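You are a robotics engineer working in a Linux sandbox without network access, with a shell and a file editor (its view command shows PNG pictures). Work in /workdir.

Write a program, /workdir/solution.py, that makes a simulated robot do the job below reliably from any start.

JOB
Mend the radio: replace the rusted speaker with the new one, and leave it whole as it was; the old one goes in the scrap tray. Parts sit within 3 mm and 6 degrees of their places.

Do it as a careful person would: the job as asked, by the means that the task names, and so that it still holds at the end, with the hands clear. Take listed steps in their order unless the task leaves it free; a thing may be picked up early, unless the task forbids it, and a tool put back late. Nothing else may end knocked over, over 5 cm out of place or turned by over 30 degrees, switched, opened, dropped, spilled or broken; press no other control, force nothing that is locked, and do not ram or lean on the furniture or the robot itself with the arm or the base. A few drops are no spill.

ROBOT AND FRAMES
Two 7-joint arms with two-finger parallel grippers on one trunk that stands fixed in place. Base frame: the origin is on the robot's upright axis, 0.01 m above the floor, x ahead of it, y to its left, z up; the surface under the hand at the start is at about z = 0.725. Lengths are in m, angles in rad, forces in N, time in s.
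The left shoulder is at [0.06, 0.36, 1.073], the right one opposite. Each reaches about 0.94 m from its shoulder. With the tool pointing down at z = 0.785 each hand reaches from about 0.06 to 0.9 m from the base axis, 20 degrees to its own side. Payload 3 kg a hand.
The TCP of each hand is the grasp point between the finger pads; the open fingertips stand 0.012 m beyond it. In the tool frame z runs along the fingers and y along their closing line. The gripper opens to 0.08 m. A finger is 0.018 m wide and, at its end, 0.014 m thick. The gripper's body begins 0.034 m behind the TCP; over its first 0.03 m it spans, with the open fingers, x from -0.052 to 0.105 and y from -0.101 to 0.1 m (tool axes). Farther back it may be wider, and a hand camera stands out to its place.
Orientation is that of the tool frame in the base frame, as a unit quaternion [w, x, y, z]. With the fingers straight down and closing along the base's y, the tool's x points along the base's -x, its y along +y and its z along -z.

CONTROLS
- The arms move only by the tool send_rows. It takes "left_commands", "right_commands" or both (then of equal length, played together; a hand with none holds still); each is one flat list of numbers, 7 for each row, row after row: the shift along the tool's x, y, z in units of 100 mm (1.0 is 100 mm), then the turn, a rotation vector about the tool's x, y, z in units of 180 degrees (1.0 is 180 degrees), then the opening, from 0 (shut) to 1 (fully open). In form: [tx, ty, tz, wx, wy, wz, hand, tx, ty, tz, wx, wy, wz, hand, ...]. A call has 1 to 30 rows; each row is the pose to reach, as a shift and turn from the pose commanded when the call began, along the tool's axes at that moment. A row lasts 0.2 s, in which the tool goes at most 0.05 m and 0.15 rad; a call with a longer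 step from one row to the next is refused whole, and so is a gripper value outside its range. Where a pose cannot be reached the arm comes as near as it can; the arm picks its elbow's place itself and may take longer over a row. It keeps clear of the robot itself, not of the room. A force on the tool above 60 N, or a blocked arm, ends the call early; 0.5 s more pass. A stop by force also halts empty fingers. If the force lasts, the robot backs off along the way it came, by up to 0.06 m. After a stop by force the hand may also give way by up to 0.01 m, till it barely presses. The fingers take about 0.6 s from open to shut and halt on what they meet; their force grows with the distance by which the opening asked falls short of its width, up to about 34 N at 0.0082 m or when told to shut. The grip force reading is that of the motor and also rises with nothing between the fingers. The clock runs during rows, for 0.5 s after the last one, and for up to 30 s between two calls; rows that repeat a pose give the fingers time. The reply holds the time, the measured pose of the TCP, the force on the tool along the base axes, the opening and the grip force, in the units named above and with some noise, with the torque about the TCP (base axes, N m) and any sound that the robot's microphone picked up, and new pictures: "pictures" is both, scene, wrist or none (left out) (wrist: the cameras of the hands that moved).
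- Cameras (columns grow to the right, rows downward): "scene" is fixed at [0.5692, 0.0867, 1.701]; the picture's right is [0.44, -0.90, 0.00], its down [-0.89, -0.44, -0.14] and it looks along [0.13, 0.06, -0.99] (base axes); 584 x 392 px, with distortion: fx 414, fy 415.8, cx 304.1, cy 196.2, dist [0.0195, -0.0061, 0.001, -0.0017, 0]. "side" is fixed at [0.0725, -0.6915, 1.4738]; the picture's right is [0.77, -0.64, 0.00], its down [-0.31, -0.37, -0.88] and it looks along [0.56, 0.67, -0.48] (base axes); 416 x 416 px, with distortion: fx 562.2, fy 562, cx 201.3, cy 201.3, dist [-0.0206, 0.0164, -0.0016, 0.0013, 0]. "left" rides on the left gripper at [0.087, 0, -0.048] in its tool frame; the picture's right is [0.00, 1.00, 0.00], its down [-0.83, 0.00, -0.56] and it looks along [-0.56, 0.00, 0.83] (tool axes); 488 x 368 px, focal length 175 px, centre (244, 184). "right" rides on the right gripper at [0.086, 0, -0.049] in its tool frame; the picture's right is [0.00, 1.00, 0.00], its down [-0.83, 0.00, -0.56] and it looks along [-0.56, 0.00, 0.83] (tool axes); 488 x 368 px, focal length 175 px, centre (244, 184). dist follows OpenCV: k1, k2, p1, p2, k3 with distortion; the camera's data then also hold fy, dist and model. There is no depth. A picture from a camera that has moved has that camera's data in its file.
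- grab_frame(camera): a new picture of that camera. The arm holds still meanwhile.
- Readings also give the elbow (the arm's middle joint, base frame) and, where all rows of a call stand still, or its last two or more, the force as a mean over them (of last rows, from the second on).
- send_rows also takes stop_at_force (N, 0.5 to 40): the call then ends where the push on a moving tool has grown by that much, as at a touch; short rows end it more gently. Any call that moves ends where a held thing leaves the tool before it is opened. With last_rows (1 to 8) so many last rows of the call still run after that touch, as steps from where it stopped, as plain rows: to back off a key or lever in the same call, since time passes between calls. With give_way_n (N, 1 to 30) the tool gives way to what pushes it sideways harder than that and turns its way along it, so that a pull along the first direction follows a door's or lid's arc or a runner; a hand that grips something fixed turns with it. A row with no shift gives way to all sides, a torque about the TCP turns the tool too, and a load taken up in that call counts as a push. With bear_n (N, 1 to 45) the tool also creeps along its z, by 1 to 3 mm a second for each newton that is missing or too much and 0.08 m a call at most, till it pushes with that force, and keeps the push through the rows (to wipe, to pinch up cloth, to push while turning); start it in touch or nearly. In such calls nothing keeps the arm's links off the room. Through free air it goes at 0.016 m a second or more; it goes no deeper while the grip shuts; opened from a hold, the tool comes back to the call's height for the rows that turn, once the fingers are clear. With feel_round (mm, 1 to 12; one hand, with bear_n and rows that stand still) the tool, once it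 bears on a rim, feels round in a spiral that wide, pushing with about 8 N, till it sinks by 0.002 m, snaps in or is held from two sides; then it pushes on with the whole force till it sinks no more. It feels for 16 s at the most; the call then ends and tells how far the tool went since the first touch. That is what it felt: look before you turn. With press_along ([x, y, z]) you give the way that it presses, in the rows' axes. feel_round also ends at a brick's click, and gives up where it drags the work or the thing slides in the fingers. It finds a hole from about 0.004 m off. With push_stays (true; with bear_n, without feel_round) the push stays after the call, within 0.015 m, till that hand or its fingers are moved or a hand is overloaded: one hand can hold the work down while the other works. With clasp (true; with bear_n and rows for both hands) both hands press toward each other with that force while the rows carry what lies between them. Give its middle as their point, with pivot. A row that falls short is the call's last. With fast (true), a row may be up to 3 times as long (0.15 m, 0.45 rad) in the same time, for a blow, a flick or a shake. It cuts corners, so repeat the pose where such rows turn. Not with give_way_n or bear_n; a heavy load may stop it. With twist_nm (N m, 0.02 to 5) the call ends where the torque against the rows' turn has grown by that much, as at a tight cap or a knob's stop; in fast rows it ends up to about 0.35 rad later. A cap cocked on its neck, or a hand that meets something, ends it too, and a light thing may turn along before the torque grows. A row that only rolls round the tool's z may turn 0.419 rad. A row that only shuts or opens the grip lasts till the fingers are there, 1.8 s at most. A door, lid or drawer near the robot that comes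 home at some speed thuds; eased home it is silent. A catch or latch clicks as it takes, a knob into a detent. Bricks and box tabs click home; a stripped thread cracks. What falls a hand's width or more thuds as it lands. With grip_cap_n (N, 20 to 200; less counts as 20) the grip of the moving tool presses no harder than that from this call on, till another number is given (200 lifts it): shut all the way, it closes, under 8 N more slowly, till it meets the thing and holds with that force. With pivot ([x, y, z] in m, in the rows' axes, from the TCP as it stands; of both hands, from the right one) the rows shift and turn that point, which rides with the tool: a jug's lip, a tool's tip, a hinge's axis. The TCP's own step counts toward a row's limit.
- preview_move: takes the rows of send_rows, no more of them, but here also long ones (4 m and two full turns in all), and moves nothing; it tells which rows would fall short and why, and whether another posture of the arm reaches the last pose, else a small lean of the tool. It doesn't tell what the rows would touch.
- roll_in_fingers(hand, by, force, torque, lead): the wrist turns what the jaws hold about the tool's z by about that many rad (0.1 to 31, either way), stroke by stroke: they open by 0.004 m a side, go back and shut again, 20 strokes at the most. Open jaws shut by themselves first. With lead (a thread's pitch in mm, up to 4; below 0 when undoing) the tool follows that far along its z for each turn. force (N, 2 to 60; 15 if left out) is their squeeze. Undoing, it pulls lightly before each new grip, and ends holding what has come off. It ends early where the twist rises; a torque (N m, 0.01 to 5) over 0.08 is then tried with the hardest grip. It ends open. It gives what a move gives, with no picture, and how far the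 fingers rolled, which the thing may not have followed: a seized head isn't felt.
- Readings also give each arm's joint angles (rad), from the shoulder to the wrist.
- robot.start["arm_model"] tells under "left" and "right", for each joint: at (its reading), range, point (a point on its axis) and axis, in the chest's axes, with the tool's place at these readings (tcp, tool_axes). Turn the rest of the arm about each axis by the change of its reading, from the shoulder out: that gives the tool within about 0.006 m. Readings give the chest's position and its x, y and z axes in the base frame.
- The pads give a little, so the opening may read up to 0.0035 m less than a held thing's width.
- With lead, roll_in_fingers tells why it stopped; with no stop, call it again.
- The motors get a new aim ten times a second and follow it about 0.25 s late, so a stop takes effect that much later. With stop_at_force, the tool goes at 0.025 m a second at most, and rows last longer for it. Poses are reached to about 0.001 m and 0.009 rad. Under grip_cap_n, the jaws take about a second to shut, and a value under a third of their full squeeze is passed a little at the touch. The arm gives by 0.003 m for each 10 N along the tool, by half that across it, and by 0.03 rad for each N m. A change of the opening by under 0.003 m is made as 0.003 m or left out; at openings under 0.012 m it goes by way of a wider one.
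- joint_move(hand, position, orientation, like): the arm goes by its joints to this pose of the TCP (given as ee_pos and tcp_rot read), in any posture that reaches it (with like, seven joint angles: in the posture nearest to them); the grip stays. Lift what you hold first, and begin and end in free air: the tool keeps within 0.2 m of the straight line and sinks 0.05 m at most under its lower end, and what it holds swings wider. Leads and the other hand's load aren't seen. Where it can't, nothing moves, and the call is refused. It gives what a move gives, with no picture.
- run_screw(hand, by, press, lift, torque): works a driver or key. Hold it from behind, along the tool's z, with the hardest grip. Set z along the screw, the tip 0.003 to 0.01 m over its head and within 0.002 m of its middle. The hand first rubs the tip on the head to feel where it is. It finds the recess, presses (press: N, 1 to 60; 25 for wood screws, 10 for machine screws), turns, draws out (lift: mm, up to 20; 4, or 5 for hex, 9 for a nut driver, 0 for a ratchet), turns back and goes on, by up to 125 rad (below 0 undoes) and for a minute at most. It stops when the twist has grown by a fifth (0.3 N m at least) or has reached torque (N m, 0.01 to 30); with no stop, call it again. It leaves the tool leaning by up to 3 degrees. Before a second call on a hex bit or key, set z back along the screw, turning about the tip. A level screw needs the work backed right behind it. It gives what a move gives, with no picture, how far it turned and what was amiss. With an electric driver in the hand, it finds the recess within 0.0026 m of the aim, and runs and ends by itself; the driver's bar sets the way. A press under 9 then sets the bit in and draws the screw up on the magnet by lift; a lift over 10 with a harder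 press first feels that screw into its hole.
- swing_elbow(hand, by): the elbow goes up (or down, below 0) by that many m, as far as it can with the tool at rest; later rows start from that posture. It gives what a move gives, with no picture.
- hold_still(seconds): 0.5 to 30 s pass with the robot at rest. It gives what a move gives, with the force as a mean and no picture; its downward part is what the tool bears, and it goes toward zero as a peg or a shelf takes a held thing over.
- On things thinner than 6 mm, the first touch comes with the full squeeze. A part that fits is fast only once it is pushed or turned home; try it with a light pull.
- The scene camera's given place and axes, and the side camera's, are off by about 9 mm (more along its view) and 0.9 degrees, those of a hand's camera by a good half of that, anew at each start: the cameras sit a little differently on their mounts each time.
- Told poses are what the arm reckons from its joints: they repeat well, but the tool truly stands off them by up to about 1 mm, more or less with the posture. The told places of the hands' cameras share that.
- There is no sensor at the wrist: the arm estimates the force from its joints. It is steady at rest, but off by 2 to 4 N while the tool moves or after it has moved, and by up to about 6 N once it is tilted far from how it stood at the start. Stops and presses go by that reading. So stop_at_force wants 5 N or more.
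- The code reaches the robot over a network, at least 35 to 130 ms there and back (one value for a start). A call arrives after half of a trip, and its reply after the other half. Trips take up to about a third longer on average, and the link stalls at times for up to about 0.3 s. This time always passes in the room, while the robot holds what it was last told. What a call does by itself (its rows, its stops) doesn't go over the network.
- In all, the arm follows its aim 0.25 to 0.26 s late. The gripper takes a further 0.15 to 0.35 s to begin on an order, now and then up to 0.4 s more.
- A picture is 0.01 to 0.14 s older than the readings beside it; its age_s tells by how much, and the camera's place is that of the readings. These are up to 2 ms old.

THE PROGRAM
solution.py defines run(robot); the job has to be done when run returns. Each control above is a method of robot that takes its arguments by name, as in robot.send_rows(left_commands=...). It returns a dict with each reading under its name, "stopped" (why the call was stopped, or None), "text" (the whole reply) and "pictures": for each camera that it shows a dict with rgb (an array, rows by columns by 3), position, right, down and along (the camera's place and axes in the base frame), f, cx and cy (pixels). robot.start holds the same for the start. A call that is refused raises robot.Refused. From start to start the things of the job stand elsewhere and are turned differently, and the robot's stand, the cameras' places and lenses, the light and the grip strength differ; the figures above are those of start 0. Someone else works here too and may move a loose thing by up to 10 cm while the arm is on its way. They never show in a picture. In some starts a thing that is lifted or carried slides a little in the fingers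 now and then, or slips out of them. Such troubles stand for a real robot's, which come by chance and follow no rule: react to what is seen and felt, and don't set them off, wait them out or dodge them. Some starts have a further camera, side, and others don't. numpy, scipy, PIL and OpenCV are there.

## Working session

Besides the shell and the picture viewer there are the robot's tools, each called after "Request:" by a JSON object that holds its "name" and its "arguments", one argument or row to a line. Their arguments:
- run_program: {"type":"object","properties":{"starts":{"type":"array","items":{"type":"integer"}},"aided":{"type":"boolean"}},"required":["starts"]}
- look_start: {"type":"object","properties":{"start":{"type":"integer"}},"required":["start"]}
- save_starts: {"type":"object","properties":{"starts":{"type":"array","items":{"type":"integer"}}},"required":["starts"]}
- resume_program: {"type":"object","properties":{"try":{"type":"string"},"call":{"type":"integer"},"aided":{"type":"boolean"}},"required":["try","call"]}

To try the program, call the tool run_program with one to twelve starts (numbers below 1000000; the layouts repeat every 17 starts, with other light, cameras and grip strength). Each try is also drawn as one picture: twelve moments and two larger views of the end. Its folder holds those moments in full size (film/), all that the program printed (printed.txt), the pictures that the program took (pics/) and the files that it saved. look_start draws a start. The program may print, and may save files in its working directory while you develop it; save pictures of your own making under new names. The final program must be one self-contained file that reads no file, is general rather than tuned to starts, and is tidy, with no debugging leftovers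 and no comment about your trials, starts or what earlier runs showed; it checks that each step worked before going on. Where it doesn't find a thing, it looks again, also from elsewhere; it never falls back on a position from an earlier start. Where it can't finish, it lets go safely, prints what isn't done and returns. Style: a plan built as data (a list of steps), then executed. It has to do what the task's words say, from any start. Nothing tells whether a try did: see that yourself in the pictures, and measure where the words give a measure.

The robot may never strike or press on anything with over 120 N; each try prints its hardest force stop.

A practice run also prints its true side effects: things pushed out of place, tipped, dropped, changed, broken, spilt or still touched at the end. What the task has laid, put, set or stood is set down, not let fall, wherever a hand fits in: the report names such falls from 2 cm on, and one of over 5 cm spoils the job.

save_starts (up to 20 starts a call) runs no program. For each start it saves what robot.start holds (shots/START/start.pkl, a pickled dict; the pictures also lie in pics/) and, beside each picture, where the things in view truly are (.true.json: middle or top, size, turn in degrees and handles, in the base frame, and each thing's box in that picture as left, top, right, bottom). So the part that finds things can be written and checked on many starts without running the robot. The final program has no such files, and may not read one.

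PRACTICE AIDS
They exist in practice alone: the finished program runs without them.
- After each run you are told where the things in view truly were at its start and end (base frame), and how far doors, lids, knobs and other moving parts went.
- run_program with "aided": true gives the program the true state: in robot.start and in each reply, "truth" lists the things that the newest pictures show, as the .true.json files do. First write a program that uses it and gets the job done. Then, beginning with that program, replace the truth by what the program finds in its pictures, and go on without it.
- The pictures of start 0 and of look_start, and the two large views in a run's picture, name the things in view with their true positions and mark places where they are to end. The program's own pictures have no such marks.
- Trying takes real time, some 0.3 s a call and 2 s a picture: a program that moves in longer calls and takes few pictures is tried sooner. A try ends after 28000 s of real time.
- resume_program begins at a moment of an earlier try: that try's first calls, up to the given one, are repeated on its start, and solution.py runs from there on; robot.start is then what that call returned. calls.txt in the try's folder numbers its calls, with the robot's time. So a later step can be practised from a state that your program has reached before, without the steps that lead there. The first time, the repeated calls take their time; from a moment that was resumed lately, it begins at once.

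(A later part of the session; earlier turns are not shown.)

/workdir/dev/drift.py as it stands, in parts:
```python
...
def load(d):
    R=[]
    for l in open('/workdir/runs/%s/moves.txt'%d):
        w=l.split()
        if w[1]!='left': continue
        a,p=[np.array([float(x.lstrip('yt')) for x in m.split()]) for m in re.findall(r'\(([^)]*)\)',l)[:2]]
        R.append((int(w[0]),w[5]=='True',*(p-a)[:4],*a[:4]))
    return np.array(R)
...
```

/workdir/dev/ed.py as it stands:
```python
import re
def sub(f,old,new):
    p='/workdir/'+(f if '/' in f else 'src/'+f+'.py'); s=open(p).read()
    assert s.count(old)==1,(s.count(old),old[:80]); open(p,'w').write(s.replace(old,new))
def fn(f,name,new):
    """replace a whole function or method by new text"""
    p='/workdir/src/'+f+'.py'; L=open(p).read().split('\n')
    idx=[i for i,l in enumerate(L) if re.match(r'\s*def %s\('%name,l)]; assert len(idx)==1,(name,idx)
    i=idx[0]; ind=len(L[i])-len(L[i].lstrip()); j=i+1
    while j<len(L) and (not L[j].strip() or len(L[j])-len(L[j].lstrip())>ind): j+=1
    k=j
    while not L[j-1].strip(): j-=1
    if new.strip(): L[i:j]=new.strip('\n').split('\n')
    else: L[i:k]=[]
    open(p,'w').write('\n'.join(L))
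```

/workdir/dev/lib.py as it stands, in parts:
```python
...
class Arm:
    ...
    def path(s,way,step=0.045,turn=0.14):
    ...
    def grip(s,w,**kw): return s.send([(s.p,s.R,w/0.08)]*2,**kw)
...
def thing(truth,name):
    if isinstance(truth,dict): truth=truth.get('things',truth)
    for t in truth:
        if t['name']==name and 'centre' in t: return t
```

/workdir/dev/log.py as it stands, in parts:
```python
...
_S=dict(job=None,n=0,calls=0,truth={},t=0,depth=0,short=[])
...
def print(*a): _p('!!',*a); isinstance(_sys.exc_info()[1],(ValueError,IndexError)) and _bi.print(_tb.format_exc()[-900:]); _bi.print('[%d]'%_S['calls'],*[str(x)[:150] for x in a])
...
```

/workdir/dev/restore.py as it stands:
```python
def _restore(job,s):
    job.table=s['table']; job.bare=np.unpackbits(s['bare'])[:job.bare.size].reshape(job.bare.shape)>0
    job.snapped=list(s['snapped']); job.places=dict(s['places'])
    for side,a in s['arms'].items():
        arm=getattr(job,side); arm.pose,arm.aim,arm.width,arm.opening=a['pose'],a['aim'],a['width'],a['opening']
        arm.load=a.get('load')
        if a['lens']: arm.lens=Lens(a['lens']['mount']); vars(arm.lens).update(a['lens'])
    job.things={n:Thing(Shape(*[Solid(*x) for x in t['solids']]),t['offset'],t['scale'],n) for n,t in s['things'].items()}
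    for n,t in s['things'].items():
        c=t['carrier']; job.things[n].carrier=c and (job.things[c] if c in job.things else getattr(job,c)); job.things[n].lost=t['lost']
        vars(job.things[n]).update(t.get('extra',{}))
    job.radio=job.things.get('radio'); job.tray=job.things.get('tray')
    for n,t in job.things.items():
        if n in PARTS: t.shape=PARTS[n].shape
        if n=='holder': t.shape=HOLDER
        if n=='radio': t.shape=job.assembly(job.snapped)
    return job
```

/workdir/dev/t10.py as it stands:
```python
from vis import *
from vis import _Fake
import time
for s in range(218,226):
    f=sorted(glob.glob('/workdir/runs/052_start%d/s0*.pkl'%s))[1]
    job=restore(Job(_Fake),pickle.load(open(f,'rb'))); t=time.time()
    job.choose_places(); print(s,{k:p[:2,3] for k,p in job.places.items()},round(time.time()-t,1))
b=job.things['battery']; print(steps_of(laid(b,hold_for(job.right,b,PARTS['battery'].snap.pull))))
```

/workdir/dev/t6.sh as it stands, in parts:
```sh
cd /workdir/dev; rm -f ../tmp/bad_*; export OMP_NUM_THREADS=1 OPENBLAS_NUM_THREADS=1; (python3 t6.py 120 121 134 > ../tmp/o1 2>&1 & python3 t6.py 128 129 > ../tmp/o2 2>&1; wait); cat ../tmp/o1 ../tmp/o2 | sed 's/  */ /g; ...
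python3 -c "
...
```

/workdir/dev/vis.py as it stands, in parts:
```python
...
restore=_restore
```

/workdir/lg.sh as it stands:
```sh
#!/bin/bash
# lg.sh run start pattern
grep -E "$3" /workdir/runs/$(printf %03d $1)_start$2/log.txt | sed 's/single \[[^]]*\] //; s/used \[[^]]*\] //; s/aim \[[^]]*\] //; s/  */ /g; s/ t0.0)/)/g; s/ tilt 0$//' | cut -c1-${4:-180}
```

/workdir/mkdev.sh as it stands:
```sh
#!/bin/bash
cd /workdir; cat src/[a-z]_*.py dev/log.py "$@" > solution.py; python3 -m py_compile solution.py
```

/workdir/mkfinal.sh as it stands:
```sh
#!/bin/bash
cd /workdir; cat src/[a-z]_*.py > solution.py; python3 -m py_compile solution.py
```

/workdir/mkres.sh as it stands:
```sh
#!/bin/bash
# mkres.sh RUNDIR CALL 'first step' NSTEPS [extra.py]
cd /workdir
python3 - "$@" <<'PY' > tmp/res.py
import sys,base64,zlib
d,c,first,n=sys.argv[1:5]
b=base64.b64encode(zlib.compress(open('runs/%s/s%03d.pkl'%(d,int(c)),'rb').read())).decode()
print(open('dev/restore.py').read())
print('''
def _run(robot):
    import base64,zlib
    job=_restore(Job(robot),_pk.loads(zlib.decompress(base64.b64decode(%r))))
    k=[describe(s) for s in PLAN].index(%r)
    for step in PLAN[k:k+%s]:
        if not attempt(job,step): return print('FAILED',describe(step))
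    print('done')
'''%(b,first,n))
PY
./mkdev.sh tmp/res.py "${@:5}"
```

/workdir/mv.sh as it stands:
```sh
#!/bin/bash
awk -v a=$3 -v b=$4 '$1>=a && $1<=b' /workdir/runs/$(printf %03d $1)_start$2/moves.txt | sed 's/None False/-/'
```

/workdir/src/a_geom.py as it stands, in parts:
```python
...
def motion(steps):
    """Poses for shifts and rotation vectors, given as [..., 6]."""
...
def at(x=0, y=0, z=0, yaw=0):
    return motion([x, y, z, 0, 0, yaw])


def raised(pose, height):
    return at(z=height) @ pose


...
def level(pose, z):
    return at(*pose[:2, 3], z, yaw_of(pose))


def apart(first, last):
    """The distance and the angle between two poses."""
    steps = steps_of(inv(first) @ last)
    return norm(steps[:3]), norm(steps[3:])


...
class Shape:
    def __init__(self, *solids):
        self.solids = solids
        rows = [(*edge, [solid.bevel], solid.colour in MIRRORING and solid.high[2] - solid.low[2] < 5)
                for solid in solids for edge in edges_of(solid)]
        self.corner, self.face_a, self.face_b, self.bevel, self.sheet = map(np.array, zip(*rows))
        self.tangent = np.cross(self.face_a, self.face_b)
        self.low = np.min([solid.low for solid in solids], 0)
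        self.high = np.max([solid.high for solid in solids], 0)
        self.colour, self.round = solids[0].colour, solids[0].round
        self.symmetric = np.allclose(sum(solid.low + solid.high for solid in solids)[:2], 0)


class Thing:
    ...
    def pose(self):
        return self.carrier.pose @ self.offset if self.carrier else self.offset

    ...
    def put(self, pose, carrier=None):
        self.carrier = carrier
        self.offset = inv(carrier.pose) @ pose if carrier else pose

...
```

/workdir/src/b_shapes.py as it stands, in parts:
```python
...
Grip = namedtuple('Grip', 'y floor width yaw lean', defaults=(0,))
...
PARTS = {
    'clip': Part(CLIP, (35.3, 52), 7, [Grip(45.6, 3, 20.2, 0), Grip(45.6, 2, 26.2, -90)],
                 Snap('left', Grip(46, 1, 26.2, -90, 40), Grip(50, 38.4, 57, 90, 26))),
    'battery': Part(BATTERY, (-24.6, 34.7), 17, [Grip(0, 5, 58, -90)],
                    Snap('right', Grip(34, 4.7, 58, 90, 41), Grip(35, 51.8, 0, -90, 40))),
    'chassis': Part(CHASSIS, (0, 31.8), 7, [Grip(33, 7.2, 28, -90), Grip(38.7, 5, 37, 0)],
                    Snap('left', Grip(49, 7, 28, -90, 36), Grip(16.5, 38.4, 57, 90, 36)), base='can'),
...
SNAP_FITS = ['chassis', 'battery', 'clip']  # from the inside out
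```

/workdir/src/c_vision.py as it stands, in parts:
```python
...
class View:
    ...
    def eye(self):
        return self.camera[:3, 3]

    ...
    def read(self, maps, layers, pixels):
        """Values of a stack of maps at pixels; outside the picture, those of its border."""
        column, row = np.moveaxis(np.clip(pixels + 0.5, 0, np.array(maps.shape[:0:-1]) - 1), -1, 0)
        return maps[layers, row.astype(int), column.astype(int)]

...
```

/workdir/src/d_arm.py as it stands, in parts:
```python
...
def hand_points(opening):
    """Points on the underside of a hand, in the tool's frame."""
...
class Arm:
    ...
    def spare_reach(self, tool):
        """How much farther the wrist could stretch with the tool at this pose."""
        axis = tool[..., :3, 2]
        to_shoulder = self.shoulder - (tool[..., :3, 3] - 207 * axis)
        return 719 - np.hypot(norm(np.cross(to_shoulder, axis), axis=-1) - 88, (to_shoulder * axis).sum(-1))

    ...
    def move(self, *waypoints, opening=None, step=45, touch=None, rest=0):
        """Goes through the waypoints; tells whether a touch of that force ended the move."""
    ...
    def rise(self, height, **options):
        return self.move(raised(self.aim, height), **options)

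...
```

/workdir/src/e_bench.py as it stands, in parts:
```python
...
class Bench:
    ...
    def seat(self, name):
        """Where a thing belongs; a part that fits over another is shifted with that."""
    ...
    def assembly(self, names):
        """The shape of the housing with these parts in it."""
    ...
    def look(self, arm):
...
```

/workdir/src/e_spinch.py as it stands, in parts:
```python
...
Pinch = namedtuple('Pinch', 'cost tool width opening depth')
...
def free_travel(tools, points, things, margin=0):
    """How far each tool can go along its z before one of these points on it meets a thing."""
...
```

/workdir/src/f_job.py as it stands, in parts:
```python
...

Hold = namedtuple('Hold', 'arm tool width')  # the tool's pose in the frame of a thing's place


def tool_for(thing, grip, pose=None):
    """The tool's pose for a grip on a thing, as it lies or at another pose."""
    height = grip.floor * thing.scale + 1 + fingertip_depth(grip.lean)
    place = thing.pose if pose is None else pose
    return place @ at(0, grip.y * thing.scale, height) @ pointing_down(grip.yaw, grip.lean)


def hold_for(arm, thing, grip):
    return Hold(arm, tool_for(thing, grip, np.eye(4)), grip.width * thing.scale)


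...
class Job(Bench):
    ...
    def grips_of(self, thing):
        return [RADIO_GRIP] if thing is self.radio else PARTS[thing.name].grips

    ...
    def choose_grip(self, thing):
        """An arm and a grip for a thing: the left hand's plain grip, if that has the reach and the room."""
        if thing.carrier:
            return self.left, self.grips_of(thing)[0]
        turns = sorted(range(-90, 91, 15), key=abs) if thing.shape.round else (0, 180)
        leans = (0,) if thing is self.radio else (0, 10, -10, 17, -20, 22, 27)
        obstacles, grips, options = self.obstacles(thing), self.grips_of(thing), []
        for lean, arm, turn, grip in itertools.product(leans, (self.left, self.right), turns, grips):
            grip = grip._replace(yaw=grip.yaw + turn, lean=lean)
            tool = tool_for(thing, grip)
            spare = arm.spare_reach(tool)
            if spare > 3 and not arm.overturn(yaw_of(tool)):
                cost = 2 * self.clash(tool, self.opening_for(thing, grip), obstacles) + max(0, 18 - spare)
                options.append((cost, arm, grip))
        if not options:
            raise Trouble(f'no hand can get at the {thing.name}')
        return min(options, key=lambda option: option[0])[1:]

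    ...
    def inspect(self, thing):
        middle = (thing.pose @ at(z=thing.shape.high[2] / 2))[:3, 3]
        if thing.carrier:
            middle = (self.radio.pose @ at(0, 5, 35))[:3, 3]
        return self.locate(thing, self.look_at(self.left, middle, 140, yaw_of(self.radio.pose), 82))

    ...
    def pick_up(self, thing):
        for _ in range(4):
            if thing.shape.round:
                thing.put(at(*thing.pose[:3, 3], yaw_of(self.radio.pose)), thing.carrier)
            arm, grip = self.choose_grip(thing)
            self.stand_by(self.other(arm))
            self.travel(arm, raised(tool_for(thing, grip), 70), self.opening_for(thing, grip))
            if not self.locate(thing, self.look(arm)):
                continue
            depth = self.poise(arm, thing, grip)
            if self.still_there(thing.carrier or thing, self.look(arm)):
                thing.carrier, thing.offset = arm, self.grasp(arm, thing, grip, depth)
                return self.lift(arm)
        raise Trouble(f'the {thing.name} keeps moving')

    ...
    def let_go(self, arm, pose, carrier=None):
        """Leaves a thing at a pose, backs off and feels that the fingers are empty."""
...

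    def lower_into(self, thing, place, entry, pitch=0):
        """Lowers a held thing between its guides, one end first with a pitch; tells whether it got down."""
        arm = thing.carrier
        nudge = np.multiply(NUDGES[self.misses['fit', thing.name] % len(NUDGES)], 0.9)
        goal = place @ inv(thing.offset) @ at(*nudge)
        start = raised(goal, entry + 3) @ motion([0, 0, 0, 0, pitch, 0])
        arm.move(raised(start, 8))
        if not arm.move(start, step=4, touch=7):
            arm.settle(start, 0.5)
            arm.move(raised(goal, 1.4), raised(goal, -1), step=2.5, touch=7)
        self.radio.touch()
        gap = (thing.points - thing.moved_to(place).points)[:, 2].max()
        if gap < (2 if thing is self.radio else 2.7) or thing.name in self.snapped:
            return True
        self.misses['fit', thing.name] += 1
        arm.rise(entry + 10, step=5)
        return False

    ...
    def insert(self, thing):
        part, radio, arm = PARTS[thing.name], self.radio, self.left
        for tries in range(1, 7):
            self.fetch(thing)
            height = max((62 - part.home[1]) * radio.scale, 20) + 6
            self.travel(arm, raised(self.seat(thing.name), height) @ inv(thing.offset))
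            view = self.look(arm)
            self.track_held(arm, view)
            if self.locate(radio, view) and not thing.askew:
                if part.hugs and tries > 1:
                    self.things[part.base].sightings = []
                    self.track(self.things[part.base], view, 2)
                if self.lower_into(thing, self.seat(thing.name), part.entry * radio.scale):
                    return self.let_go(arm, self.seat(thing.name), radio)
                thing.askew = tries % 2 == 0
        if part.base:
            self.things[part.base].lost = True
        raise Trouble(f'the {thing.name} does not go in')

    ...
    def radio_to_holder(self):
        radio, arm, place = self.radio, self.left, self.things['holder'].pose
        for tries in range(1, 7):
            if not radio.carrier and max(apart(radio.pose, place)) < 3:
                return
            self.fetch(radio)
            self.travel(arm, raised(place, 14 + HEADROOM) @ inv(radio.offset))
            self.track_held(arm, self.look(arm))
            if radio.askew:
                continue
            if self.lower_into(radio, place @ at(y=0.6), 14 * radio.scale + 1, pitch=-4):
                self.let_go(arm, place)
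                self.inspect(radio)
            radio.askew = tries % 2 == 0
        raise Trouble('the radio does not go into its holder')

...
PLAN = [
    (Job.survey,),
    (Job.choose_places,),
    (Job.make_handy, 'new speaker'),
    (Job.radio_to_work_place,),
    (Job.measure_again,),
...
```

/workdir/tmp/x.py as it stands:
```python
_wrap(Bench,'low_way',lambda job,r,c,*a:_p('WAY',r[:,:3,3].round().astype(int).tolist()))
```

```bash
cd /workdir; cat > tmp/e.py <<'E'
import sys,glob; sys.path.insert(0,'/workdir/dev')
from ed import *
sub('f_job','''    def lower_into(self, thing, place, entry, pitch=0):
        """Lowers a held thing between its guides, one end first with a pitch; tells whether it got down."""
''','''    def lower_into(self, thing, place, way):
        """Lowers a held thing between its guides by these poses over its place; tells whether it got down."""
''')
sub('f_job','''        goal = place @ inv(thing.offset) @ at(*nudge)
        start = raised(goal, entry + 3) @ motion([0, 0, 0, 0, pitch, 0])
''','''        start, *onward = (place @ pose @ inv(thing.offset) @ at(*nudge) for pose in (*way, at(z=-1)))
''')
sub('f_job','''arm.move(raised(goal, 1.4), raised(goal, -1), step=2.5, touch=7)''','''arm.move(*onward, step=2.5, touch=7)''')
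sub('f_job','''                if self.lower_into(thing, self.seat(thing.name), part.entry * radio.scale):
''','''                way = at(z=part.entry * radio.scale + 3), at(z=1.4)
                if self.lower_into(thing, self.seat(thing.name), way):
''')
sub('f_job','''self.lower_into(radio, place @ at(y=0.6), 14 * radio.scale + 1, pitch=-4)''','''self.lower_into(radio, place, INTO_HOLDER)''')
sub('f_job','''
Hold = namedtuple''','''# The radio goes in with its antenna end first, and up to the stop there before the other end comes down.
INTO_HOLDER = motion([(0, y, z, pitch, 0, 0)
                      for y, z, pitch in ((-2, 21, -4), (-2, 9, -4), (0.7, 5.5, -2), (0.7, 1.4, 0))])

Hold = namedtuple''')
E
python3 tmp/e.py; grep -c 'lower_into radio False' runs/05*/log.txt | grep -v ':0'; ./mkres.sh 059_start267 414 'radio to holder' 2 tmp/x.py
```

```text
runs/053_start223/log.txt:2
runs/054_start229/log.txt:4
runs/056_start242/log.txt:3
runs/056_start245/log.txt:5
runs/058_start255/log.txt:1
runs/059_start258/log.txt:3
```

Request:
{"name": "resume_program", "arguments": {
  "try": "059_start267",
  "call": 414,
  "aided": true
}}

```text
start 267: the program ran to its end; ended at 1225 s after 245 calls; force stops 0; side effects: mend case tipped; picture: runs/060_start267/film.png
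truly, at the start (base frame, m): new speaker middle [0.651, 0.037, 0.742], turned -125.0 degrees; radio chassis middle [0.79, 0.207, 0.787], turned -92.0 degrees; flat battery pack middle [0.789, 0.181, 0.789], turned -92.0 degrees; belt clip middle [0.791, 0.245, 0.805], turned -92.0 degrees; scrap tray top [0.698, 0.431, 0.739], turned -92.0 degrees; log book middle [0.599, -0.277, 0.744], turned -88.0 degrees; scrap tray middle [0.698, 0.431, 0.746], turned -92.0 degrees
truly, at the end (base frame, m): new speaker middle [0.775, 0.174, 0.786], turned -77.0 degrees; radio chassis middle [0.805, 0.207, 0.777], turned -89.0 degrees; flat battery pack middle [0.807, 0.181, 0.776], turned -89.0 degrees; belt clip middle [0.821, 0.244, 0.772], turned -89.0 degrees; rusted speaker middle [0.695, 0.428, 0.746], turned -90.0 degrees; scrap tray top [0.698, 0.43, 0.739], turned -92.0 degrees; radio housing middle [0.793, 0.262, 0.784], turned -89.0 degrees; radio service leaflet middle [0.966, 0.214, 0.863], turned -101.0 degrees; scrap tray middle [0.698, 0.43, 0.746], turned -92.0 degrees; yellow t-shirt middle [0.784, -0.412, 0.74], its own corners (two of the hem, then the upper outer ends) [[1.004, -0.14, 0.737], [0.988, -0.638, 0.737], [0.648, -0.775, 0.738], [0.941, -0.12, 0.738]], the middle of its top edge [0.915, -0.504, 0.741], 61% lying open; log book middle [0.599, -0.277, 0.744], turned -88.0 degrees; earpiece case middle [0.868, -0.756, 0.747], turned -92.0 degrees
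[11] radio to holder: the load slipped in the left hand
[28] radio to holder: the load slipped in the left hand
[51] radio to holder: the radio is not to be seen
[82] HANDOVER radio
[99] radio to holder: the fingers missed the radio
[99] HANDOVER radio
[118] radio to holder: the fingers missed the radio
[118] HANDOVER radio
[128] radio to holder: stopped in row 1 (right hand): the held thing left the tool; the commanded pose is now the measured one
[129] radio to holder: the load slipped in the right hand
[170] radio to holder: the load slipped in the left hand
[185] HANDOVER radio
[221] radio to holder: the load slipped in the left hand
[245] radio to holder: the radio is not to be seen
[245] FAILED radio to holder
calls 245 pics 62 sim 1225 real 684
```

```bash
cd /workdir; ./lg.sh 60 267 '' 210 | grep -v 'settle\|rests\|still\|found' | cut -c1-200 | sed 's/; the commanded.*//; s/alt c.*TRUE/TRUE/'
```

```text
 0 == STEP radio to holder t=0 real 0 cpu 1 rss 86 86
 2 track v1 radio True (668.6 106.1 735.1 y-0.6) joint [-0.05 -1.06 0.34] e0.56 c0.73 e0.86 c0.77 TRUE d[-1.3 -0.6 0.3] yaw+0.4
 7 grasp radio left (42, 23, 64, -90, 0) dw -0.6 off [ 0.33 0.04 -0.09]
 8 WAY [[669, 150, 784], [683, 161, 789], [696, 173, 807], [710, 184, 807], [723, 195, 807], [737, 206, 807], [751, 217, 807], [764, 228, 807], [778, 240, 807], [791, 251, 807]]
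 10 held v3 radio wide [-6.73 4.54 10.02] SLID e0.18 c0.52 e0.61 c0.81 TRUE d[-0.1 -0.2 0.6] yaw+0.4 tilt 9
 10 WAY [[791, 251, 831], [788, 251, 829], [783, 251, 827], [777, 248, 823], [767, 241, 821], [753, 232, 812], [736, 218, 815], [716, 202, 813], [693, 183, 811], [669, 163, 792]]
 11 text: ['stopped in row 9 (left hand): the held thing left the tool
 11 !! radio to holder: the load slipped in the left hand
 19 lie v6 radio True c0.78 e0.88 g0.27 tilt 0 at [-15. 72. -10.] TRUE d[-0.8 -0.2 0.4] yaw+0.1
 21 track v7 radio True (697.6 164.1 735.1 y-2.0) joint [-0.14 -0.33 -0.11] e0.60 c0.78 e0.86 c0.80 TRUE d[-0.8 -0.6 0.3] yaw-0.0
 26 grasp radio left (42, 23, 64, -90, 0) dw -0.6 off [ 0.14 -0.44 -0.29]
 27 WAY [[699, 208, 807], [715, 216, 807], [730, 223, 807], [745, 230, 807], [761, 237, 807], [776, 244, 807], [791, 251, 807]]
 28 text: ['stopped in row 7 (left hand): the held thing left the tool
 28 !! radio to holder: the load slipped in the left hand
 35 lie v11 radio False c0.11 e0.35 g0.35 tilt 87 at [-5. 14. 74.] TRUE d[-22.5 -43.1 89.9] yaw-13.9 tilt 156
 51 lie v19 radio False c0.04 e0.19 g0.34 tilt 48 at [-9. 3. 79.] TRUE d[-26.6 -54.7 93.3] yaw-23.8 tilt 156
 51 !! radio to holder: the radio is not to be seen
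 58 lie v22 radio False c0.11 e0.33 g0.35 tilt 129 at [13. 53. 7.] TRUE d[-1.6 -4.4 24. ] yaw-10.9 tilt 156
 74 lie v30 radio True c0.20 e0.57 g0.30 tilt 152 at [ 15. 59. -15.] TRUE d[0.5 1.1 3.2] yaw+0.4 tilt 156
 75 PINCH left radio cost 44 (785.6 274.5 823.3 y-93.7 t27.9) w67.0 o81.0 d9.0
 81 pinched w67.3 [-0.67 0.21 8.4 ]
 82 !! HANDOVER radio
 85 PINCH right radio cost 5 (612.1 45.3 925.1 y-90.0 t90.0) w29.6 o43.6 d9.0
 99 !! radio to holder: the fingers missed the radio
 99 !! HANDOVER radio
 104 PINCH right radio cost 5 (612.1 45.3 925.1 y-90.0 t90.0) w29.6 o43.6 d9.0
 118 !! radio to holder: the fingers missed the radio
 118 !! HANDOVER radio
 122 PINCH right radio cost 5 (612.1 45.3 925.1 y-90.0 t90.0) w29.6 o43.6 d9.0
 126 pinched w26.5 [-0.69 -1.6 6.6 ]
 127 text: ['stopped in row 1 (right hand): the held thing left the tool
 128 !! radio to holder: stopped in row 1 (right hand): the held thing left the tool
 128 WAY [[612, 54, 925], [613, 52, 923], [613, 51, 922], [613, 50, 921], [613, 49, 921], [613, 49, 920], [613, 51, 918], [613, 53, 915], [613, 56, 911], [613, 61, 906], [613, 67, 900], [613, 74, 893]
 129 !! radio to holder: the load slipped in the right hand
 131 text: ['heard: thud, thud']
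 137 lie v33 radio True c0.63 e0.91 g0.28 tilt 90 at [-82. 127. 11.] TRUE d[-1. -0.4 -0.3] yaw-0.4 tilt 90
 143 lie v36 radio True c0.51 e0.85 g0.20 tilt 90 at [-82. 127. 11.] TRUE d[-0.6 -0.4 0.2] yaw-0.4 tilt 90
 144 PINCH left radio cost 20 (495.0 197.1 809.6 y-95.4 t35.0) w22.8 o36.8 d9.0
 147 pinched w22.5 [ 0.3 -0.39 9.2 ]
 148 WAY [[494, 192, 814], [501, 189, 819], [507, 186, 824], [514, 183, 829], [520, 180, 832], [527, 177, 834], [533, 174, 836], [540, 171, 836], [546, 168, 836], [553, 165, 834], [559, 162, 832], [56
 150 let_go radio (668.6 95.2 735.1 y35.0) held at [ 0.01 -0.2 1.47 -0.08 -0.29 -0.19] push 2.3
 155 track v37 radio True (671.8 98.1 735.1 y35.5) joint [4.28 0.64 0.48] e0.65 c0.86 e0.87 c0.89 TRUE d[-2.1 0.2 0.3] yaw+0.5
 161 lie v40 radio True c0.92 e0.92 g0.30 tilt 0 at [-1. 55. 33.] TRUE d[-1.1 -0.6 -0.5] yaw+0.6
 163 track v41 radio True (672.7 97.3 735.1 y35.6) joint [-0.12 -0.05 -0.02] e0.59 c0.80 e0.86 c0.82 TRUE d[-1.2 -0.7 0.3] yaw+0.6
 168 grasp radio left (42, 23, 64, -90, 0) dw -0.6 off [-0.23 0.12 -0.39]
 169 WAY [[647, 133, 792], [668, 153, 792], [689, 171, 807], [709, 188, 807], [727, 204, 807], [742, 217, 807], [755, 227, 807], [766, 236, 807], [775, 242, 807], [781, 246, 807], [787, 249, 807], [79
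 170 text: ['stopped in row 10 (left hand): the held thing left the tool
 170 !! radio to holder: the load slipped in the left hand
 178 lie v45 radio True c0.48 e0.78 g0.37 tilt 162 at [ 29. 60. -22.] TRUE d[-0.1 0.4 -1.7] yaw+0.4 tilt 161
 179 PINCH left radio cost 45 (789.2 250.3 821.4 y-86.7 t18.4) w64.4 o78.4 d9.0
 184 pinched w67.0 [ 0.23 -0.64 9.22]
 185 !! HANDOVER radio
 189 PINCH right radio cost 5 (612.1 45.3 925.1 y-90.0 t90.0) w29.6 o43.6 d9.0
 194 pinched w29.7 [-0.59 -0.6 7.4 ]
 198 WAY [[668, 112, 925], [670, 112, 923], [672, 113, 921], [674, 113, 920], [675, 113, 919], [676, 114, 918], [676, 114, 918], [675, 114, 917], [673, 115, 914], [671, 115, 911], [667, 115, 907], [66
 200 let_go radio (628.2 65.0 735.1 y14.8) held at [-0.01 -0.02 -3.28 -0.02 -0.03 -0.05] push 7.3
 205 track v46 radio True (621.2 87.4 735.1 y14.8) joint [-1.13 23.51 0. ] e0.45 c0.50 e0.80 c0.69 TRUE d[-0.6 -0.5 0.3] yaw-0.2
 212 track v48 radio True (621.4 87.1 735.1 y15.1) joint [ 0.13 -0.35 0.37] e0.68 c0.79 e0.91 c0.80 TRUE d[-0.7 -0.9 0.3] yaw+0.1
 212 lie v49 radio True c0.86 e0.89 g0.26 tilt 0 at [-1. 56. 34.] TRUE d[-0.7 -0.7 0.1] yaw+0.0
 214 track v50 radio True (621.0 87.1 735.1 y15.0) joint [-0.23 -0.14 -0.04] e0.56 c0.77 e0.84 c0.83 TRUE d[-0.9 -0.9 0.3] yaw-0.0
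 219 grasp radio left (42, 23, 64, -90, 0) dw -0.6 off [-0.15 -0.17 0.01]
 220 WAY [[609, 130, 784], [616, 140, 784], [624, 149, 784], [632, 158, 784], [641, 167, 784], [651, 177, 784], [664, 186, 784], [678, 195, 792], [693, 205, 807], [711, 214, 807], [729, 223, 807], [74
 221 text: ['stopped in row 15 (left hand): the held thing left the tool
 221 !! radio to holder: the load slipped in the left hand
 229 lie v54 radio False c0.10 e0.21 g0.27 tilt 90 at [-19. -20. 77.] TRUE d[-14.1 -74.9 87.9] yaw+1.5 tilt 110
 245 lie v62 radio False c0.05 e0.32 g0.34 tilt 180 at [-14. 58. -13.] TRUE d[-7.3 0.2 0.1] yaw-1.5 tilt 110
 245 !! radio to holder: the radio is not to be seen
 245 !! FAILED radio to holder
```

```bash
cd /workdir; for d in runs/04[89]_* runs/05[3-9]_*; do s=$(grep -h '!!.*slipped\|!!.*left the tool' $d/log.txt | sed 's/.*!! //; s/:.*//' | tr '\n' ';'); k=$(grep -c INJECT $d/log.txt); w=$(grep -h 'grasp radio' $d/log.txt | head -1 | sed 's/.*dw //; s/ off.*//'); sc=$(grep -h ' radio (.* s [01]' $d/log.txt | tail -1 | sed 's/.* s //; s/ .*//'); sl=$(grep -h SLID $d/log.txt | grep -v 'can\|battery' | sed 's/.*held v[0-9]* //; s/ wide.*//' | tr '\n' ';'); [ "$k" = 0 ] && [ -n "$s$sl" ] && echo "${d#runs/} $w $sc $s | $sl"; done; ls -d runs/04[89]_* runs/05[3-9]_* | wc -l
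```

```text
048_start205 -0.2 0.9181  | board;
048_start206 -0.1 0.9659 put in board; | 
048_start208 -0.5 1.0114  | chassis;chassis;
048_start210 -0.7 0.9841 make handy new speaker;take out board; | 
048_start213 -0.6 0.9797 radio to work place; | chassis;
048_start214 -0.0 0.9369 put in board;put in board; | 
049_start208 -0.4 1.0090 put in battery; | 
049_start209 -0.8 1.0021  | chassis;chassis;
053_start219 -0.4 0.9442  | new speaker;new speaker;
054_start227 -0.8 0.9839 take out board;take out board; | 
054_start228 -0.7 1.0409 take out battery;take out board;radio to holder; | 
054_start229 -1.0 0.9996  | new speaker;
054_start232 -0.5 0.9937  | new speaker;
055_start227 -0.9 0.9835  | chassis;
055_start234 -1.2 1.0416 take out battery;take out battery;take out battery; | new speaker;board;
055_start236 -0.5 0.9452 put in board; | board;board;chassis;
055_start237 -0.5 1.0265 put in chassis; | chassis;
055_start239 -0.4 0.9207 take out board; | 
056_start244 -0.6 0.9809 put in chassis; | 
056_start245 -0.7 1.0397  | clip;
057_start248 -0.5 0.9435 radio to work place; | 
057_start249 -0.8 0.9970 take out clip;put in chassis; | 
057_start254 -0.9 1.0293 take out board; | board;
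058_start255 -0.2 0.9377  | new speaker;
058_start260 -0.4 0.9999 radio to work place;take out chassis; | 
059_start258 -1.1 0.9922  | new speaker;
059_start266 -0.6 0.9948  | chassis;
059_start267 -0.7 1.0561 radio to work place;radio to holder; | radio;
74
```

```bash
cd /workdir; cat > tmp/x.py <<'E'
def _test(job):
    global RADIO_GRIP
    arm,radio=job.left,job.radio
    def tq():
        r=job.robot.hold_still(seconds=0.6); return np.array(r['left_wrist_force']),np.array(r['left_ft_torque'])
    def st():
        job.look(arm); t=_S['truth'].get('belt clip') or {}
        return t.get('tilt'),round(t['centre'][2]*1000-arm.pose[2,3],1)
    for y in (42,42):
        RADIO_GRIP=RADIO_GRIP._replace(y=y)
        job.pick_up(radio); f1,t1=tq(); out=[st()]
        try:
            for k in range(2):
                job.robot.hold_still(seconds=2); out.append(st())
            for k in range(4):
                a=arm.aim; arm.move(at(-40,-80)@a,a,step=20); out.append(st())
        except Trouble as e: out.append(str(e))
        print(y,out)
        arm.rise(-30,step=4,touch=7); job.let_go(arm,level(radio.pose,job.table)); f0,t0=tq()
        print('F',(f1-f0).round(1),'T',(t1-t0).round(3),radio.scale)
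        job.inspect(radio)
_test.__name__='radio_to_holder'
PLAN[-2]=(_test,)
E
./mkres.sh 059_start267 414 'radio to holder' 1 tmp/x.py
```

```text
(no output)
```

Request:
{"name": "resume_program", "arguments": {
  "try": "059_start267",
  "call": 414,
  "aided": true
}}

```text
start 267: the program ran to its end; ended at 784 s after 60 calls; force stops 0; side effects: none; picture: runs/061_start267/film.png
truly, at the start (base frame, m): new speaker middle [0.651, 0.037, 0.742], turned -125.0 degrees; radio chassis middle [0.79, 0.207, 0.787], turned -92.0 degrees; flat battery pack middle [0.789, 0.181, 0.789], turned -92.0 degrees; belt clip middle [0.791, 0.245, 0.805], turned -92.0 degrees; scrap tray top [0.698, 0.431, 0.739], turned -92.0 degrees; log book middle [0.599, -0.277, 0.744], turned -88.0 degrees; scrap tray middle [0.698, 0.431, 0.746], turned -92.0 degrees
truly, at the end (base frame, m): circuit board middle [0.668, 0.106, 0.759], turned -90.0 degrees; radio chassis middle [0.669, 0.107, 0.779], turned -90.0 degrees; flat battery pack middle [0.669, 0.081, 0.781], turned -91.0 degrees; belt clip middle [0.669, 0.144, 0.797], turned -90.0 degrees; rusted speaker middle [0.695, 0.428, 0.746], turned -90.0 degrees; scrap tray top [0.698, 0.43, 0.739], turned -92.0 degrees; radio housing middle [0.668, 0.163, 0.766], turned -90.0 degrees; radio service leaflet middle [0.966, 0.214, 0.863], turned -101.0 degrees; yellow t-shirt middle [0.784, -0.412, 0.74], its own corners (two of the hem, then the upper outer ends) [[1.004, -0.14, 0.737], [0.988, -0.638, 0.737], [0.648, -0.775, 0.738], [0.941, -0.12, 0.738]], the middle of its top edge [0.915, -0.504, 0.741], 61% lying open; log book middle [0.599, -0.277, 0.744], turned -88.0 degrees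; scrap tray middle [0.698, 0.43, 0.746], turned -92.0 degrees; earpiece case middle [0.868, -0.756, 0.747], turned -92.0 degrees
[22] 42 [(5, np.float64(23.0)), (6, np.float64(23.0)), (6, np.float64(23.0)), (6, np.float64(22.8)), (6, np.float64(23.0)), (6, np.float64(22.8)), (6, np.floa
[28] F [ 0.   1.2 -3.7] T [-0.07  0.06  0.01] 1.0560659774217058
[52] 42 [(6, np.float64(23.0)), (6, np.float64(23.0)), (6, np.float64(23.0)), (6, np.float64(22.3)), (6, np.float64(22.3)), (6, np.float64(22.4)), (6, np.floa
[58] F [-0.4 -0.5 -4.3] T [ 0.11 -0.02 -0.12] 1.0560659774217058
[60] done
calls 60 pics 20 sim 784 real 95
```

```bash
cd /workdir; cat > tmp/x.py <<'E'
def _test(job):
    global RADIO_GRIP
    arm,radio=job.left,job.radio
    def st():
        job.look(arm); T=_S['truth']; t=T['belt clip']
        return t.get('tilt'),float(round(t['centre'][2]*1000-(job.things['clip'].pose@job.things['clip'].middle)[2,3],1))
    for y,cap in ((39.5,200),(-10,200),(30,20),(20,20),(10,20),(0,20),(-10,20)):
        RADIO_GRIP=RADIO_GRIP._replace(y=y)
        job.robot.send_rows(left_commands=[0,0,0,0,0,0,1],grip_cap_n=cap)
        job.pick_up(radio); out=[arm.width,st()]
        try:
            arm.rise(8); a=arm.aim; arm.move(at(-40,-60)@a,a,step=20); out.append(st())
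        except Trouble as e: out.append(str(e))
        print(y,cap,out)
        arm.rise(-30,step=4,touch=7); job.let_go(arm,level(radio.pose,job.table))
        job.inspect(radio)
_test.__name__='radio_to_holder'
PLAN[-2]=(_test,)
E
./mkres.sh 059_start267 414 'radio to holder' 1 tmp/x.py
```

```text
(no output)
```

Request:
{"name": "resume_program", "arguments": {
  "try": "059_start267",
  "call": 414,
  "aided": true
}}

```text
start 267: the program ran to its end; ended at 909 s after 140 calls; force stops 0; side effects: none; picture: runs/062_start267/film.png
truly, at the start (base frame, m): new speaker middle [0.651, 0.037, 0.742], turned -125.0 degrees; radio chassis middle [0.79, 0.207, 0.787], turned -92.0 degrees; flat battery pack middle [0.789, 0.181, 0.789], turned -92.0 degrees; belt clip middle [0.791, 0.245, 0.805], turned -92.0 degrees; scrap tray top [0.698, 0.431, 0.739], turned -92.0 degrees; log book middle [0.599, -0.277, 0.744], turned -88.0 degrees; scrap tray middle [0.698, 0.431, 0.746], turned -92.0 degrees
truly, at the end (base frame, m): circuit board middle [0.676, 0.105, 0.759], turned -90.0 degrees; radio chassis middle [0.677, 0.106, 0.779], turned -90.0 degrees; flat battery pack middle [0.677, 0.08, 0.781], turned -91.0 degrees; belt clip middle [0.677, 0.143, 0.797], turned -90.0 degrees; rusted speaker middle [0.695, 0.428, 0.746], turned -90.0 degrees; scrap tray top [0.698, 0.43, 0.739], turned -92.0 degrees; radio housing middle [0.676, 0.162, 0.766], turned -90.0 degrees; radio service leaflet middle [0.966, 0.214, 0.863], turned -101.0 degrees; yellow t-shirt middle [0.784, -0.412, 0.74], its own corners (two of the hem, then the upper outer ends) [[1.004, -0.14, 0.737], [0.988, -0.638, 0.737], [0.648, -0.775, 0.738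], [0.941, -0.12, 0.738]], the middle of its top edge [0.915, -0.504, 0.741], 61% lying open; log book middle [0.599, -0.277, 0.744], turned -88.0 degrees; scrap tray middle [0.698, 0.43, 0.746], turned -92.0 degrees; earpiece case middle [0.868, -0.756, 0.747], turned -92.0 degrees
[13] 39.5 200 [67.0, (3, -0.4), (5, -0.8)]
[33] -10 200 [67.0, (0, 0.3), (3, -5.3)]
[53] 30 20 [69.8, (7, 0.7), (11, 1.3)]
[73] 20 20 [69.8, (0, 0.7), (0, 0.2)]
[93] 10 20 [69.8, (0, 0.0), (1, -2.9)]
[113] 0 20 [69.8, (0, 0.5), (0, 0.4)]
[133] -10 20 [67.0, (0, 0.6), (0, 0.5)]
[140] done
calls 140 pics 35 sim 908 real 162
```

```bash
cd /workdir/dev; cat > t24.py <<'E'
from vis import *
rows=[]
for d in sorted(glob.glob('/workdir/runs/05[3-9]_*')):
    f=sorted(glob.glob(d+'/s*.pkl'))
    if len(f)<8: continue
    job=restore(Job(__import__('vis')._Fake),pickle.load(open(f[7],'rb'))); p=job.things['holder'].pose
    rows.append([job.left.spare_reach(tool_for(job.radio,g,p)) for g in (RADIO_GRIP,Grip(-10.5,23,64,-90),Grip(-10.5,23,64,-90,6),Grip(-10.5,23,64,-90,10))]+[int(d.split('start')[1]),*p[:2,3]])
rows=np.array(sorted(rows,key=lambda r:r[1])); print(rows[:9].round()); print(np.median(rows,0))
r=job.radio; r.put(np.eye(4)); r.shape=job.assembly(SNAP_FITS)
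for sc in (0.91,1.06):
    r.scale=sc
    print(sc,[(l,fl,round(free_travel(tool_for(r,Grip(-10.5,fl,64,-90,l))[None],hand_points(80),[r])[0],1)) for l in (0,6,10) for fl in (20,23)])
E
python3 t24.py
```

```text
[[ 13.   5.   8.  10. 258. 815. 115.]
 [ 12.   5.   8.  10. 224. 815. 115.]
 [ 13.   5.   9.  10. 258. 815. 115.]
 [ 13.   5.   9.  10. 241. 815. 115.]
 [ 15.   8.  11.  13. 255. 807. 100.]
 [ 15.   9.  12.  13. 221. 806.  99.]
 [ 15.   9.  12.  13. 238. 807. 102.]
 [ 21.  15.  17.  19. 234. 822. 172.]
 [ 21.  15.  18.  19. 264. 816. 145.]]
[ 43.53  36.54  39.64  41.22 243.5  806.93 172.67]
0.91 [(0, 20, np.float64(15.3)), (0, 23, np.float64(18.1)), (6, 20, np.float64(10.7)), (6, 23, np.float64(13.5)), (10, 20, np.float64(5.6)), (10, 23, np.float64(8.4))]
1.06 [(0, 20, np.float64(10.1)), (0, 23, np.float64(13.3)), (6, 20, np.float64(6.9)), (6, 23, np.float64(10.1)), (10, 20, np.float64(1.3)), (10, 23, np.float64(4.6))]
```

```bash
cd /workdir; grep -n 'RADIO_GRIP\|\.middle' src/*.py | cut -c1-150
```

```text
src/b_shapes.py:92:RADIO_GRIP = Grip(42, 23, 64, -90)
src/e_bench.py:346:            yield (thing.pose @ thing.middle)[:3, 3]
src/e_bench.py:362:                before, place = place, (pose @ thing.middle)[:3, 3]
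src/e_search.py:22:        self.from_middle = inv(self.thing.middle) @ thing.size
src/e_search.py:124:            trial, pivot = self.thing.moved_to(middle @ inv(self.thing.middle)), at(*middle[:3, 3])
src/e_search.py:137:        pose = middle @ inv(trial.middle)
src/e_search.py:146:        seated = self.seat @ self.thing.middle
src/e_spinch.py:57:        cost = 0.15 * slant + 0.3 * np.abs((inv(local) @ thing.middle)[:, 0, 3])
src/f_job.py:33:        pose = at(*-(pose @ thing.middle)[:2, 3] + thing.middle[:2, 3]) @ pose
src/f_job.py:49:        return [RADIO_GRIP] if thing is self.radio else PARTS[thing.name].grips
src/f_job.py:327:            tool = tool_for(thing, RADIO_GRIP) @ at(z=-14)
src/f_job.py:328:            return self.left, Pinch(0, tool, RADIO_GRIP.width * thing.scale, 80, 14)
src/f_job.py:356:        arm, middle = self.left, (thing.pose @ thing.middle)[:3, 3]
src/f_job.py:514:        on_radio.append(hold_for(self.left, radio, RADIO_GRIP))
```

```bash
cd /workdir; cat > tmp/e.py <<'E'
import sys,glob; sys.path.insert(0,'/workdir/dev')
from ed import *
sub('b_shapes','RADIO_GRIP = Grip(42, 23, 64, -90)\n','''# To either side of the talk button; the first is nearer to where the radio balances.
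RADIO_GRIPS = [Grip(-12.5, 22, 64, -90, 6), Grip(42, 23, 64, -90)]
''')
sub('b_shapes','''        self.colour, self.round = solids[0].colour, solids[0].round
''','''        volumes = [np.prod(solid.high - solid.low) for solid in solids]
        self.balance = np.average([(solid.low + solid.high) / 2 for solid in solids], 0, volumes)
        self.colour, self.round = solids[0].colour, solids[0].round
''')
sub('e_spinch','''        cost = 0.15 * slant + 0.3 * np.abs((inv(local) @ thing.middle)[:, 0, 3])
''','''        cost = 0.15 * slant + 0.3 * np.abs((inv(local) @ at(*thing.scale * thing.shape.balance))[:, 0, 3])
''')
sub('f_job','''        return [RADIO_GRIP] if thing is self.radio else PARTS[thing.name].grips
''','''        if thing is not self.radio:
            return PARTS[thing.name].grips
        reaches = self.left.spare_reach(tool_for(thing, RADIO_GRIPS[0], self.seat('radio'))) > 5
        return RADIO_GRIPS[:1] if reaches else RADIO_GRIPS[1:]
''')
sub('f_job','''            tool = tool_for(thing, RADIO_GRIP) @ at(z=-14)
            return self.left, Pinch(0, tool, RADIO_GRIP.width * thing.scale, 80, 14)
''','''            arm, grip = self.choose_grip(thing)
            return arm, Pinch(0, tool_for(thing, grip) @ at(z=-14), grip.width * thing.scale, 80, 14)
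''')
sub('f_job','''hold_for(self.left, radio, RADIO_GRIP))''','''hold_for(self.left, radio, *self.grips_of(radio)))''')
sub('f_job','''            grip = grip._replace(yaw=grip.yaw + turn, lean=lean)''','''            grip = grip._replace(yaw=grip.yaw + turn, lean=grip.lean + lean)''')
sub('f_job','(0.7, 5.5, -2), (0.7, 1.4, 0)','(0.9, 5.5, -2), (0.7, 1.4, 0)')
sub('b_shapes','Grip(33, 7.2, 28, -90)','Grip(30.5, 7.2, 28, -90)')
E
python3 tmp/e.py; cd dev; cat > t24.py <<'E'
from vis import *
import collections
c=collections.Counter()
for d in sorted(glob.glob('/workdir/runs/05[5-9]_*')):
    f=sorted(glob.glob(d+'/s*.pkl'))
    job=restore(Job(__import__('vis')._Fake),pickle.load(open(f[2],'rb')))
    for k in (1,2,3):
        job=restore(Job(__import__('vis')._Fake),pickle.load(open(f[k],'rb')))
        if job.places and apart(job.radio.pose,job.seat('radio'))[0]<5:
            a,g=job.choose_grip(job.radio); c[a.side,g]+=1
            if a.side=='right': print(d)
print(c)
E
python3 t24.py; python3 t10.py | tail -3
```

```text
Traceback (most recent call last):
  File "/workdir/tmp/e.py", line 6, in <module>
    sub('b_shapes','''        self.colour, self.round = solids[0].colour, solids[0].round
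    ~~~^^^^^^^^^^^^^^^^^^^^^^^^^^^^^^^^^^^^^^^^^^^^^^^^^^^^^^^^^^^^^^^^^^^^^^^^^^^^^^^^^^
  File "/workdir/dev/ed.py", line 4, in sub
    assert s.count(old)==1,(s.count(old),old[:80]); open(p,'w').write(s.replace(old,new))
           ^^^^^^^^^^^^^^^
AssertionError: (0, '        self.colour, self.round = solids[0].colour, solids[0].round\n')
Traceback (most recent call last):
  File "/workdir/dev/t24.py", line 10, in <module>
    a,g=job.choose_grip(job.radio); c[a.side,g]+=1
        ~~~~~~~~~~~~~~~^^^^^^^^^^^
  File "/workdir/src/f_job.py", line 89, in choose_grip
    obstacles, grips, options = self.obstacles(thing), self.grips_of(thing), []
                                                       ~~~~~~~~~~~~~^^^^^^^
  File "/workdir/src/f_job.py", line 49, in grips_of
    return [RADIO_GRIP] if thing is self.radio else PARTS[thing.name].grips
            ^^^^^^^^^^
NameError: name 'RADIO_GRIP' is not defined. Did you mean: 'RADIO_GRIPS'?
Traceback (most recent call last):
  File "/workdir/dev/t10.py", line 7, in <module>
    job.choose_places(); print(s,{k:p[:2,3] for k,p in job.places.items()},round(time.time()-t,1))
    ~~~~~~~~~~~~~~~~~^^
  File "/workdir/src/f_job.py", line 514, in choose_places
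    on_radio.append(hold_for(self.left, radio, RADIO_GRIP))
                                               ^^^^^^^^^^
NameError: name 'RADIO_GRIP' is not defined. Did you mean: 'RADIO_GRIPS'?
```

```bash
cd /workdir; python3 - <<'E'
s=open('tmp/e.py').read()
i=s.index("sub('b_shapes','RADIO_GRIP"); j=s.index("sub('b_shapes','''        self.colour")
s=s[:i]+s[j:].replace("sub('b_shapes','''        self.colour","sub('a_geom','''        self.colour")
open('tmp/e.py','w').write(s)
E
python3 tmp/e.py; cd dev; python3 t24.py; python3 t10.py | tail -3; cd ..; for r in 059_start258 056_start242 056_start245; do ls runs/$r/s*.pkl | tail -2 | head -1; done;  ./mkres.sh 059_start267 414 'radio to holder' 2
```

```text
Counter({('left', Grip(y=-12.5, floor=22, width=64, yaw=-90, lean=6)): 73})
224 {'radio': array([700.,  72.]), 'battery': array([620., -56.])} 0.3
225 {'radio': array([684.,  96.]), 'battery': array([620., -64.])} 0.3
[-0.   -0.42  6.45 -2.73  0.   -0.  ]
runs/059_start258/s411.pkl
runs/056_start242/s395.pkl
runs/056_start245/s418.pkl
```

Request:
{"name": "resume_program", "arguments": {
  "try": "059_start267",
  "call": 414,
  "aided": true
}}

```text
start 267: the program ran to its end; ended at 717 s after 13 calls; force stops 0; side effects: mend case is still touched; picture: runs/063_start267/film.png
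truly, at the start (base frame, m): new speaker middle [0.651, 0.037, 0.742], turned -125.0 degrees; radio chassis middle [0.79, 0.207, 0.787], turned -92.0 degrees; flat battery pack middle [0.789, 0.181, 0.789], turned -92.0 degrees; belt clip middle [0.791, 0.245, 0.805], turned -92.0 degrees; scrap tray top [0.698, 0.431, 0.739], turned -92.0 degrees; log book middle [0.599, -0.277, 0.744], turned -88.0 degrees; scrap tray middle [0.698, 0.431, 0.746], turned -92.0 degrees
truly, at the end (base frame, m): radio chassis middle [0.79, 0.207, 0.787], turned -92.0 degrees; flat battery pack middle [0.789, 0.181, 0.789], turned -92.0 degrees; belt clip middle [0.792, 0.245, 0.805], turned -92.0 degrees; rusted speaker middle [0.695, 0.428, 0.746], turned -90.0 degrees; scrap tray top [0.698, 0.43, 0.739], turned -92.0 degrees; radio housing middle [0.791, 0.263, 0.775], turned -92.0 degrees; radio service leaflet middle [0.966, 0.214, 0.863], turned -101.0 degrees; scrap tray middle [0.698, 0.43, 0.746], turned -92.0 degrees; yellow t-shirt middle [0.784, -0.412, 0.74], its own corners (two of the hem, then the upper outer ends) [[1.004, -0.14, 0.737], [0.988, -0.638, 0.737], [0.648, -0.775, 0.738], [0.941, -0.12, 0.738]], the middle of its top edge [0.915, -0.504, 0.741], 61% lying open; log book middle [0.599, -0.277, 0.744], turned -88.0 degrees; torch middle [0.788, -0.763, 0.784], turned -92.0 degrees; earpiece case middle [0.868, -0.756, 0.747], turned -92.0 degrees
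ne 2282, in _run
    if not attempt(job,step): return print('FAILED',describe(step))
           ~~~~~~~^^^^^^^^^^
  File "solution.py", line 2251, in attempt
    return _attempt(job,step,*a,**k)
  File "solution.py", line 2130, in attempt
    step[0](job, *step[1:])
    ~~~~~~~^^^^^^^^^^^^^^^^
  File "solution.py", line 2060, in radio_to_holder
    if self.lower_into(radio, place, INTO_HOLDER):
       ~~~~~~~~~~~~~~~^^^^^^^^^^^^^^^^^^^^^^^^^^^
  File "solution.py", line 2187, in g
    try: r=f(self,*a,**k)
           ~^^^^^^^^^^^^^
  File "solution.py", line 1673, in lower_into
    arm.rise(entry + 10, step=5)
             ^^^^^
NameError: name 'entry' is not defined. Did you mean: 'enter'?

calls 13 pics 3 sim 717 real 21
```

```bash
cd /workdir; cat > tmp/e.py <<'E'
import sys,glob; sys.path.insert(0,'/workdir/dev')
from ed import *
sub('f_job','arm.rise(entry + 10, step=5)','arm.rise(way[0][2, 3] + 7, step=5)')
E
python3 tmp/e.py
cat > dev/undef.py <<'E'
import symtable,builtins,sys
t=symtable.symtable(open(sys.argv[1]).read(),'s','exec')
top={s.get_name() for s in t.get_symbols() if s.is_assigned() or s.is_imported()}|set(dir(builtins))
def walk(t):
    for s in t.get_symbols():
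        if s.is_global() and s.is_referenced() and s.get_name() not in top: print('UNDEFINED',s.get_name(),t.get_name())
    for c in t.get_children(): walk(c)
walk(t)
E
echo 'python3 dev/undef.py solution.py' | tee -a mkdev.sh >> mkfinal.sh; ./mkdev.sh; ./mv.sh 63 267 6 13 | cut -c1-130;  ./lg.sh 63 267 'held|grasp' 200
```

```text
6 left rise 16 7 False aim (668.6 93.0 772.3 y-90.5 t6.1) pose (668.7 93.1 772.6 y-90.3 t6.2) F 2 1 0.0 w 79.8 j -0.1 0.9 0.5
7 left open_to 2 - aim (668.6 93.0 772.3 y-90.4 t6.1) pose (668.7 93.1 772.4 y-90.3 t6.2) F 2 1 -0.1 w 67.0 j -0.1 0.9 0.5
8 left rise 4 - aim (668.5 93.0 784.2 y-90.4 t6.2) pose (668.1 92.9 783.7 y-90.3 t6.3) F 0 0 -5.7 w 67.0 j -0.1 0.8 0.5
9 left travel 12 - aim (789.7 193.5 806.4 y-91.7 t6.2) pose (789.9 193.3 806.3 y-91.6 t6.0) F 2 0 -4.1 w 67.0 j -0.1 1.0 0.5
11 left lower_into 1 - aim (789.4 194.1 809.4 y-91.8 t10.3) pose (789.4 193.3 809.1 y-92.0 t10.3) F 2 -2 -5.0 w 67.0 j -0.2 1.0 0.
12 left lower_into 2 7 False aim (789.4 194.5 801.6 y-91.8 t10.3) pose (789.3 194.7 801.9 y-92.0 t10.3) F 1 -0 -4.3 w 67.0 j -0.2 
13 left lower_into 10 7 False aim (789.5 193.7 779.4 y-91.7 t6.2) pose (789.9 193.5 781.1 y-91.8 t6.1) F 2 -1 -1.0 w 67.0 j -0.1 1
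 7 grasp radio left (-12.5, 22, 64, -90, 6) dw -0.6 off [ 0.01 -0.26 0.19]
 10 held v3 radio wide [-6.35 -0.05 0.21] e0.80 c0.30 e0.86 c0.32 TRUE d[-0.3 -0.5 0.2] yaw+0.4
```

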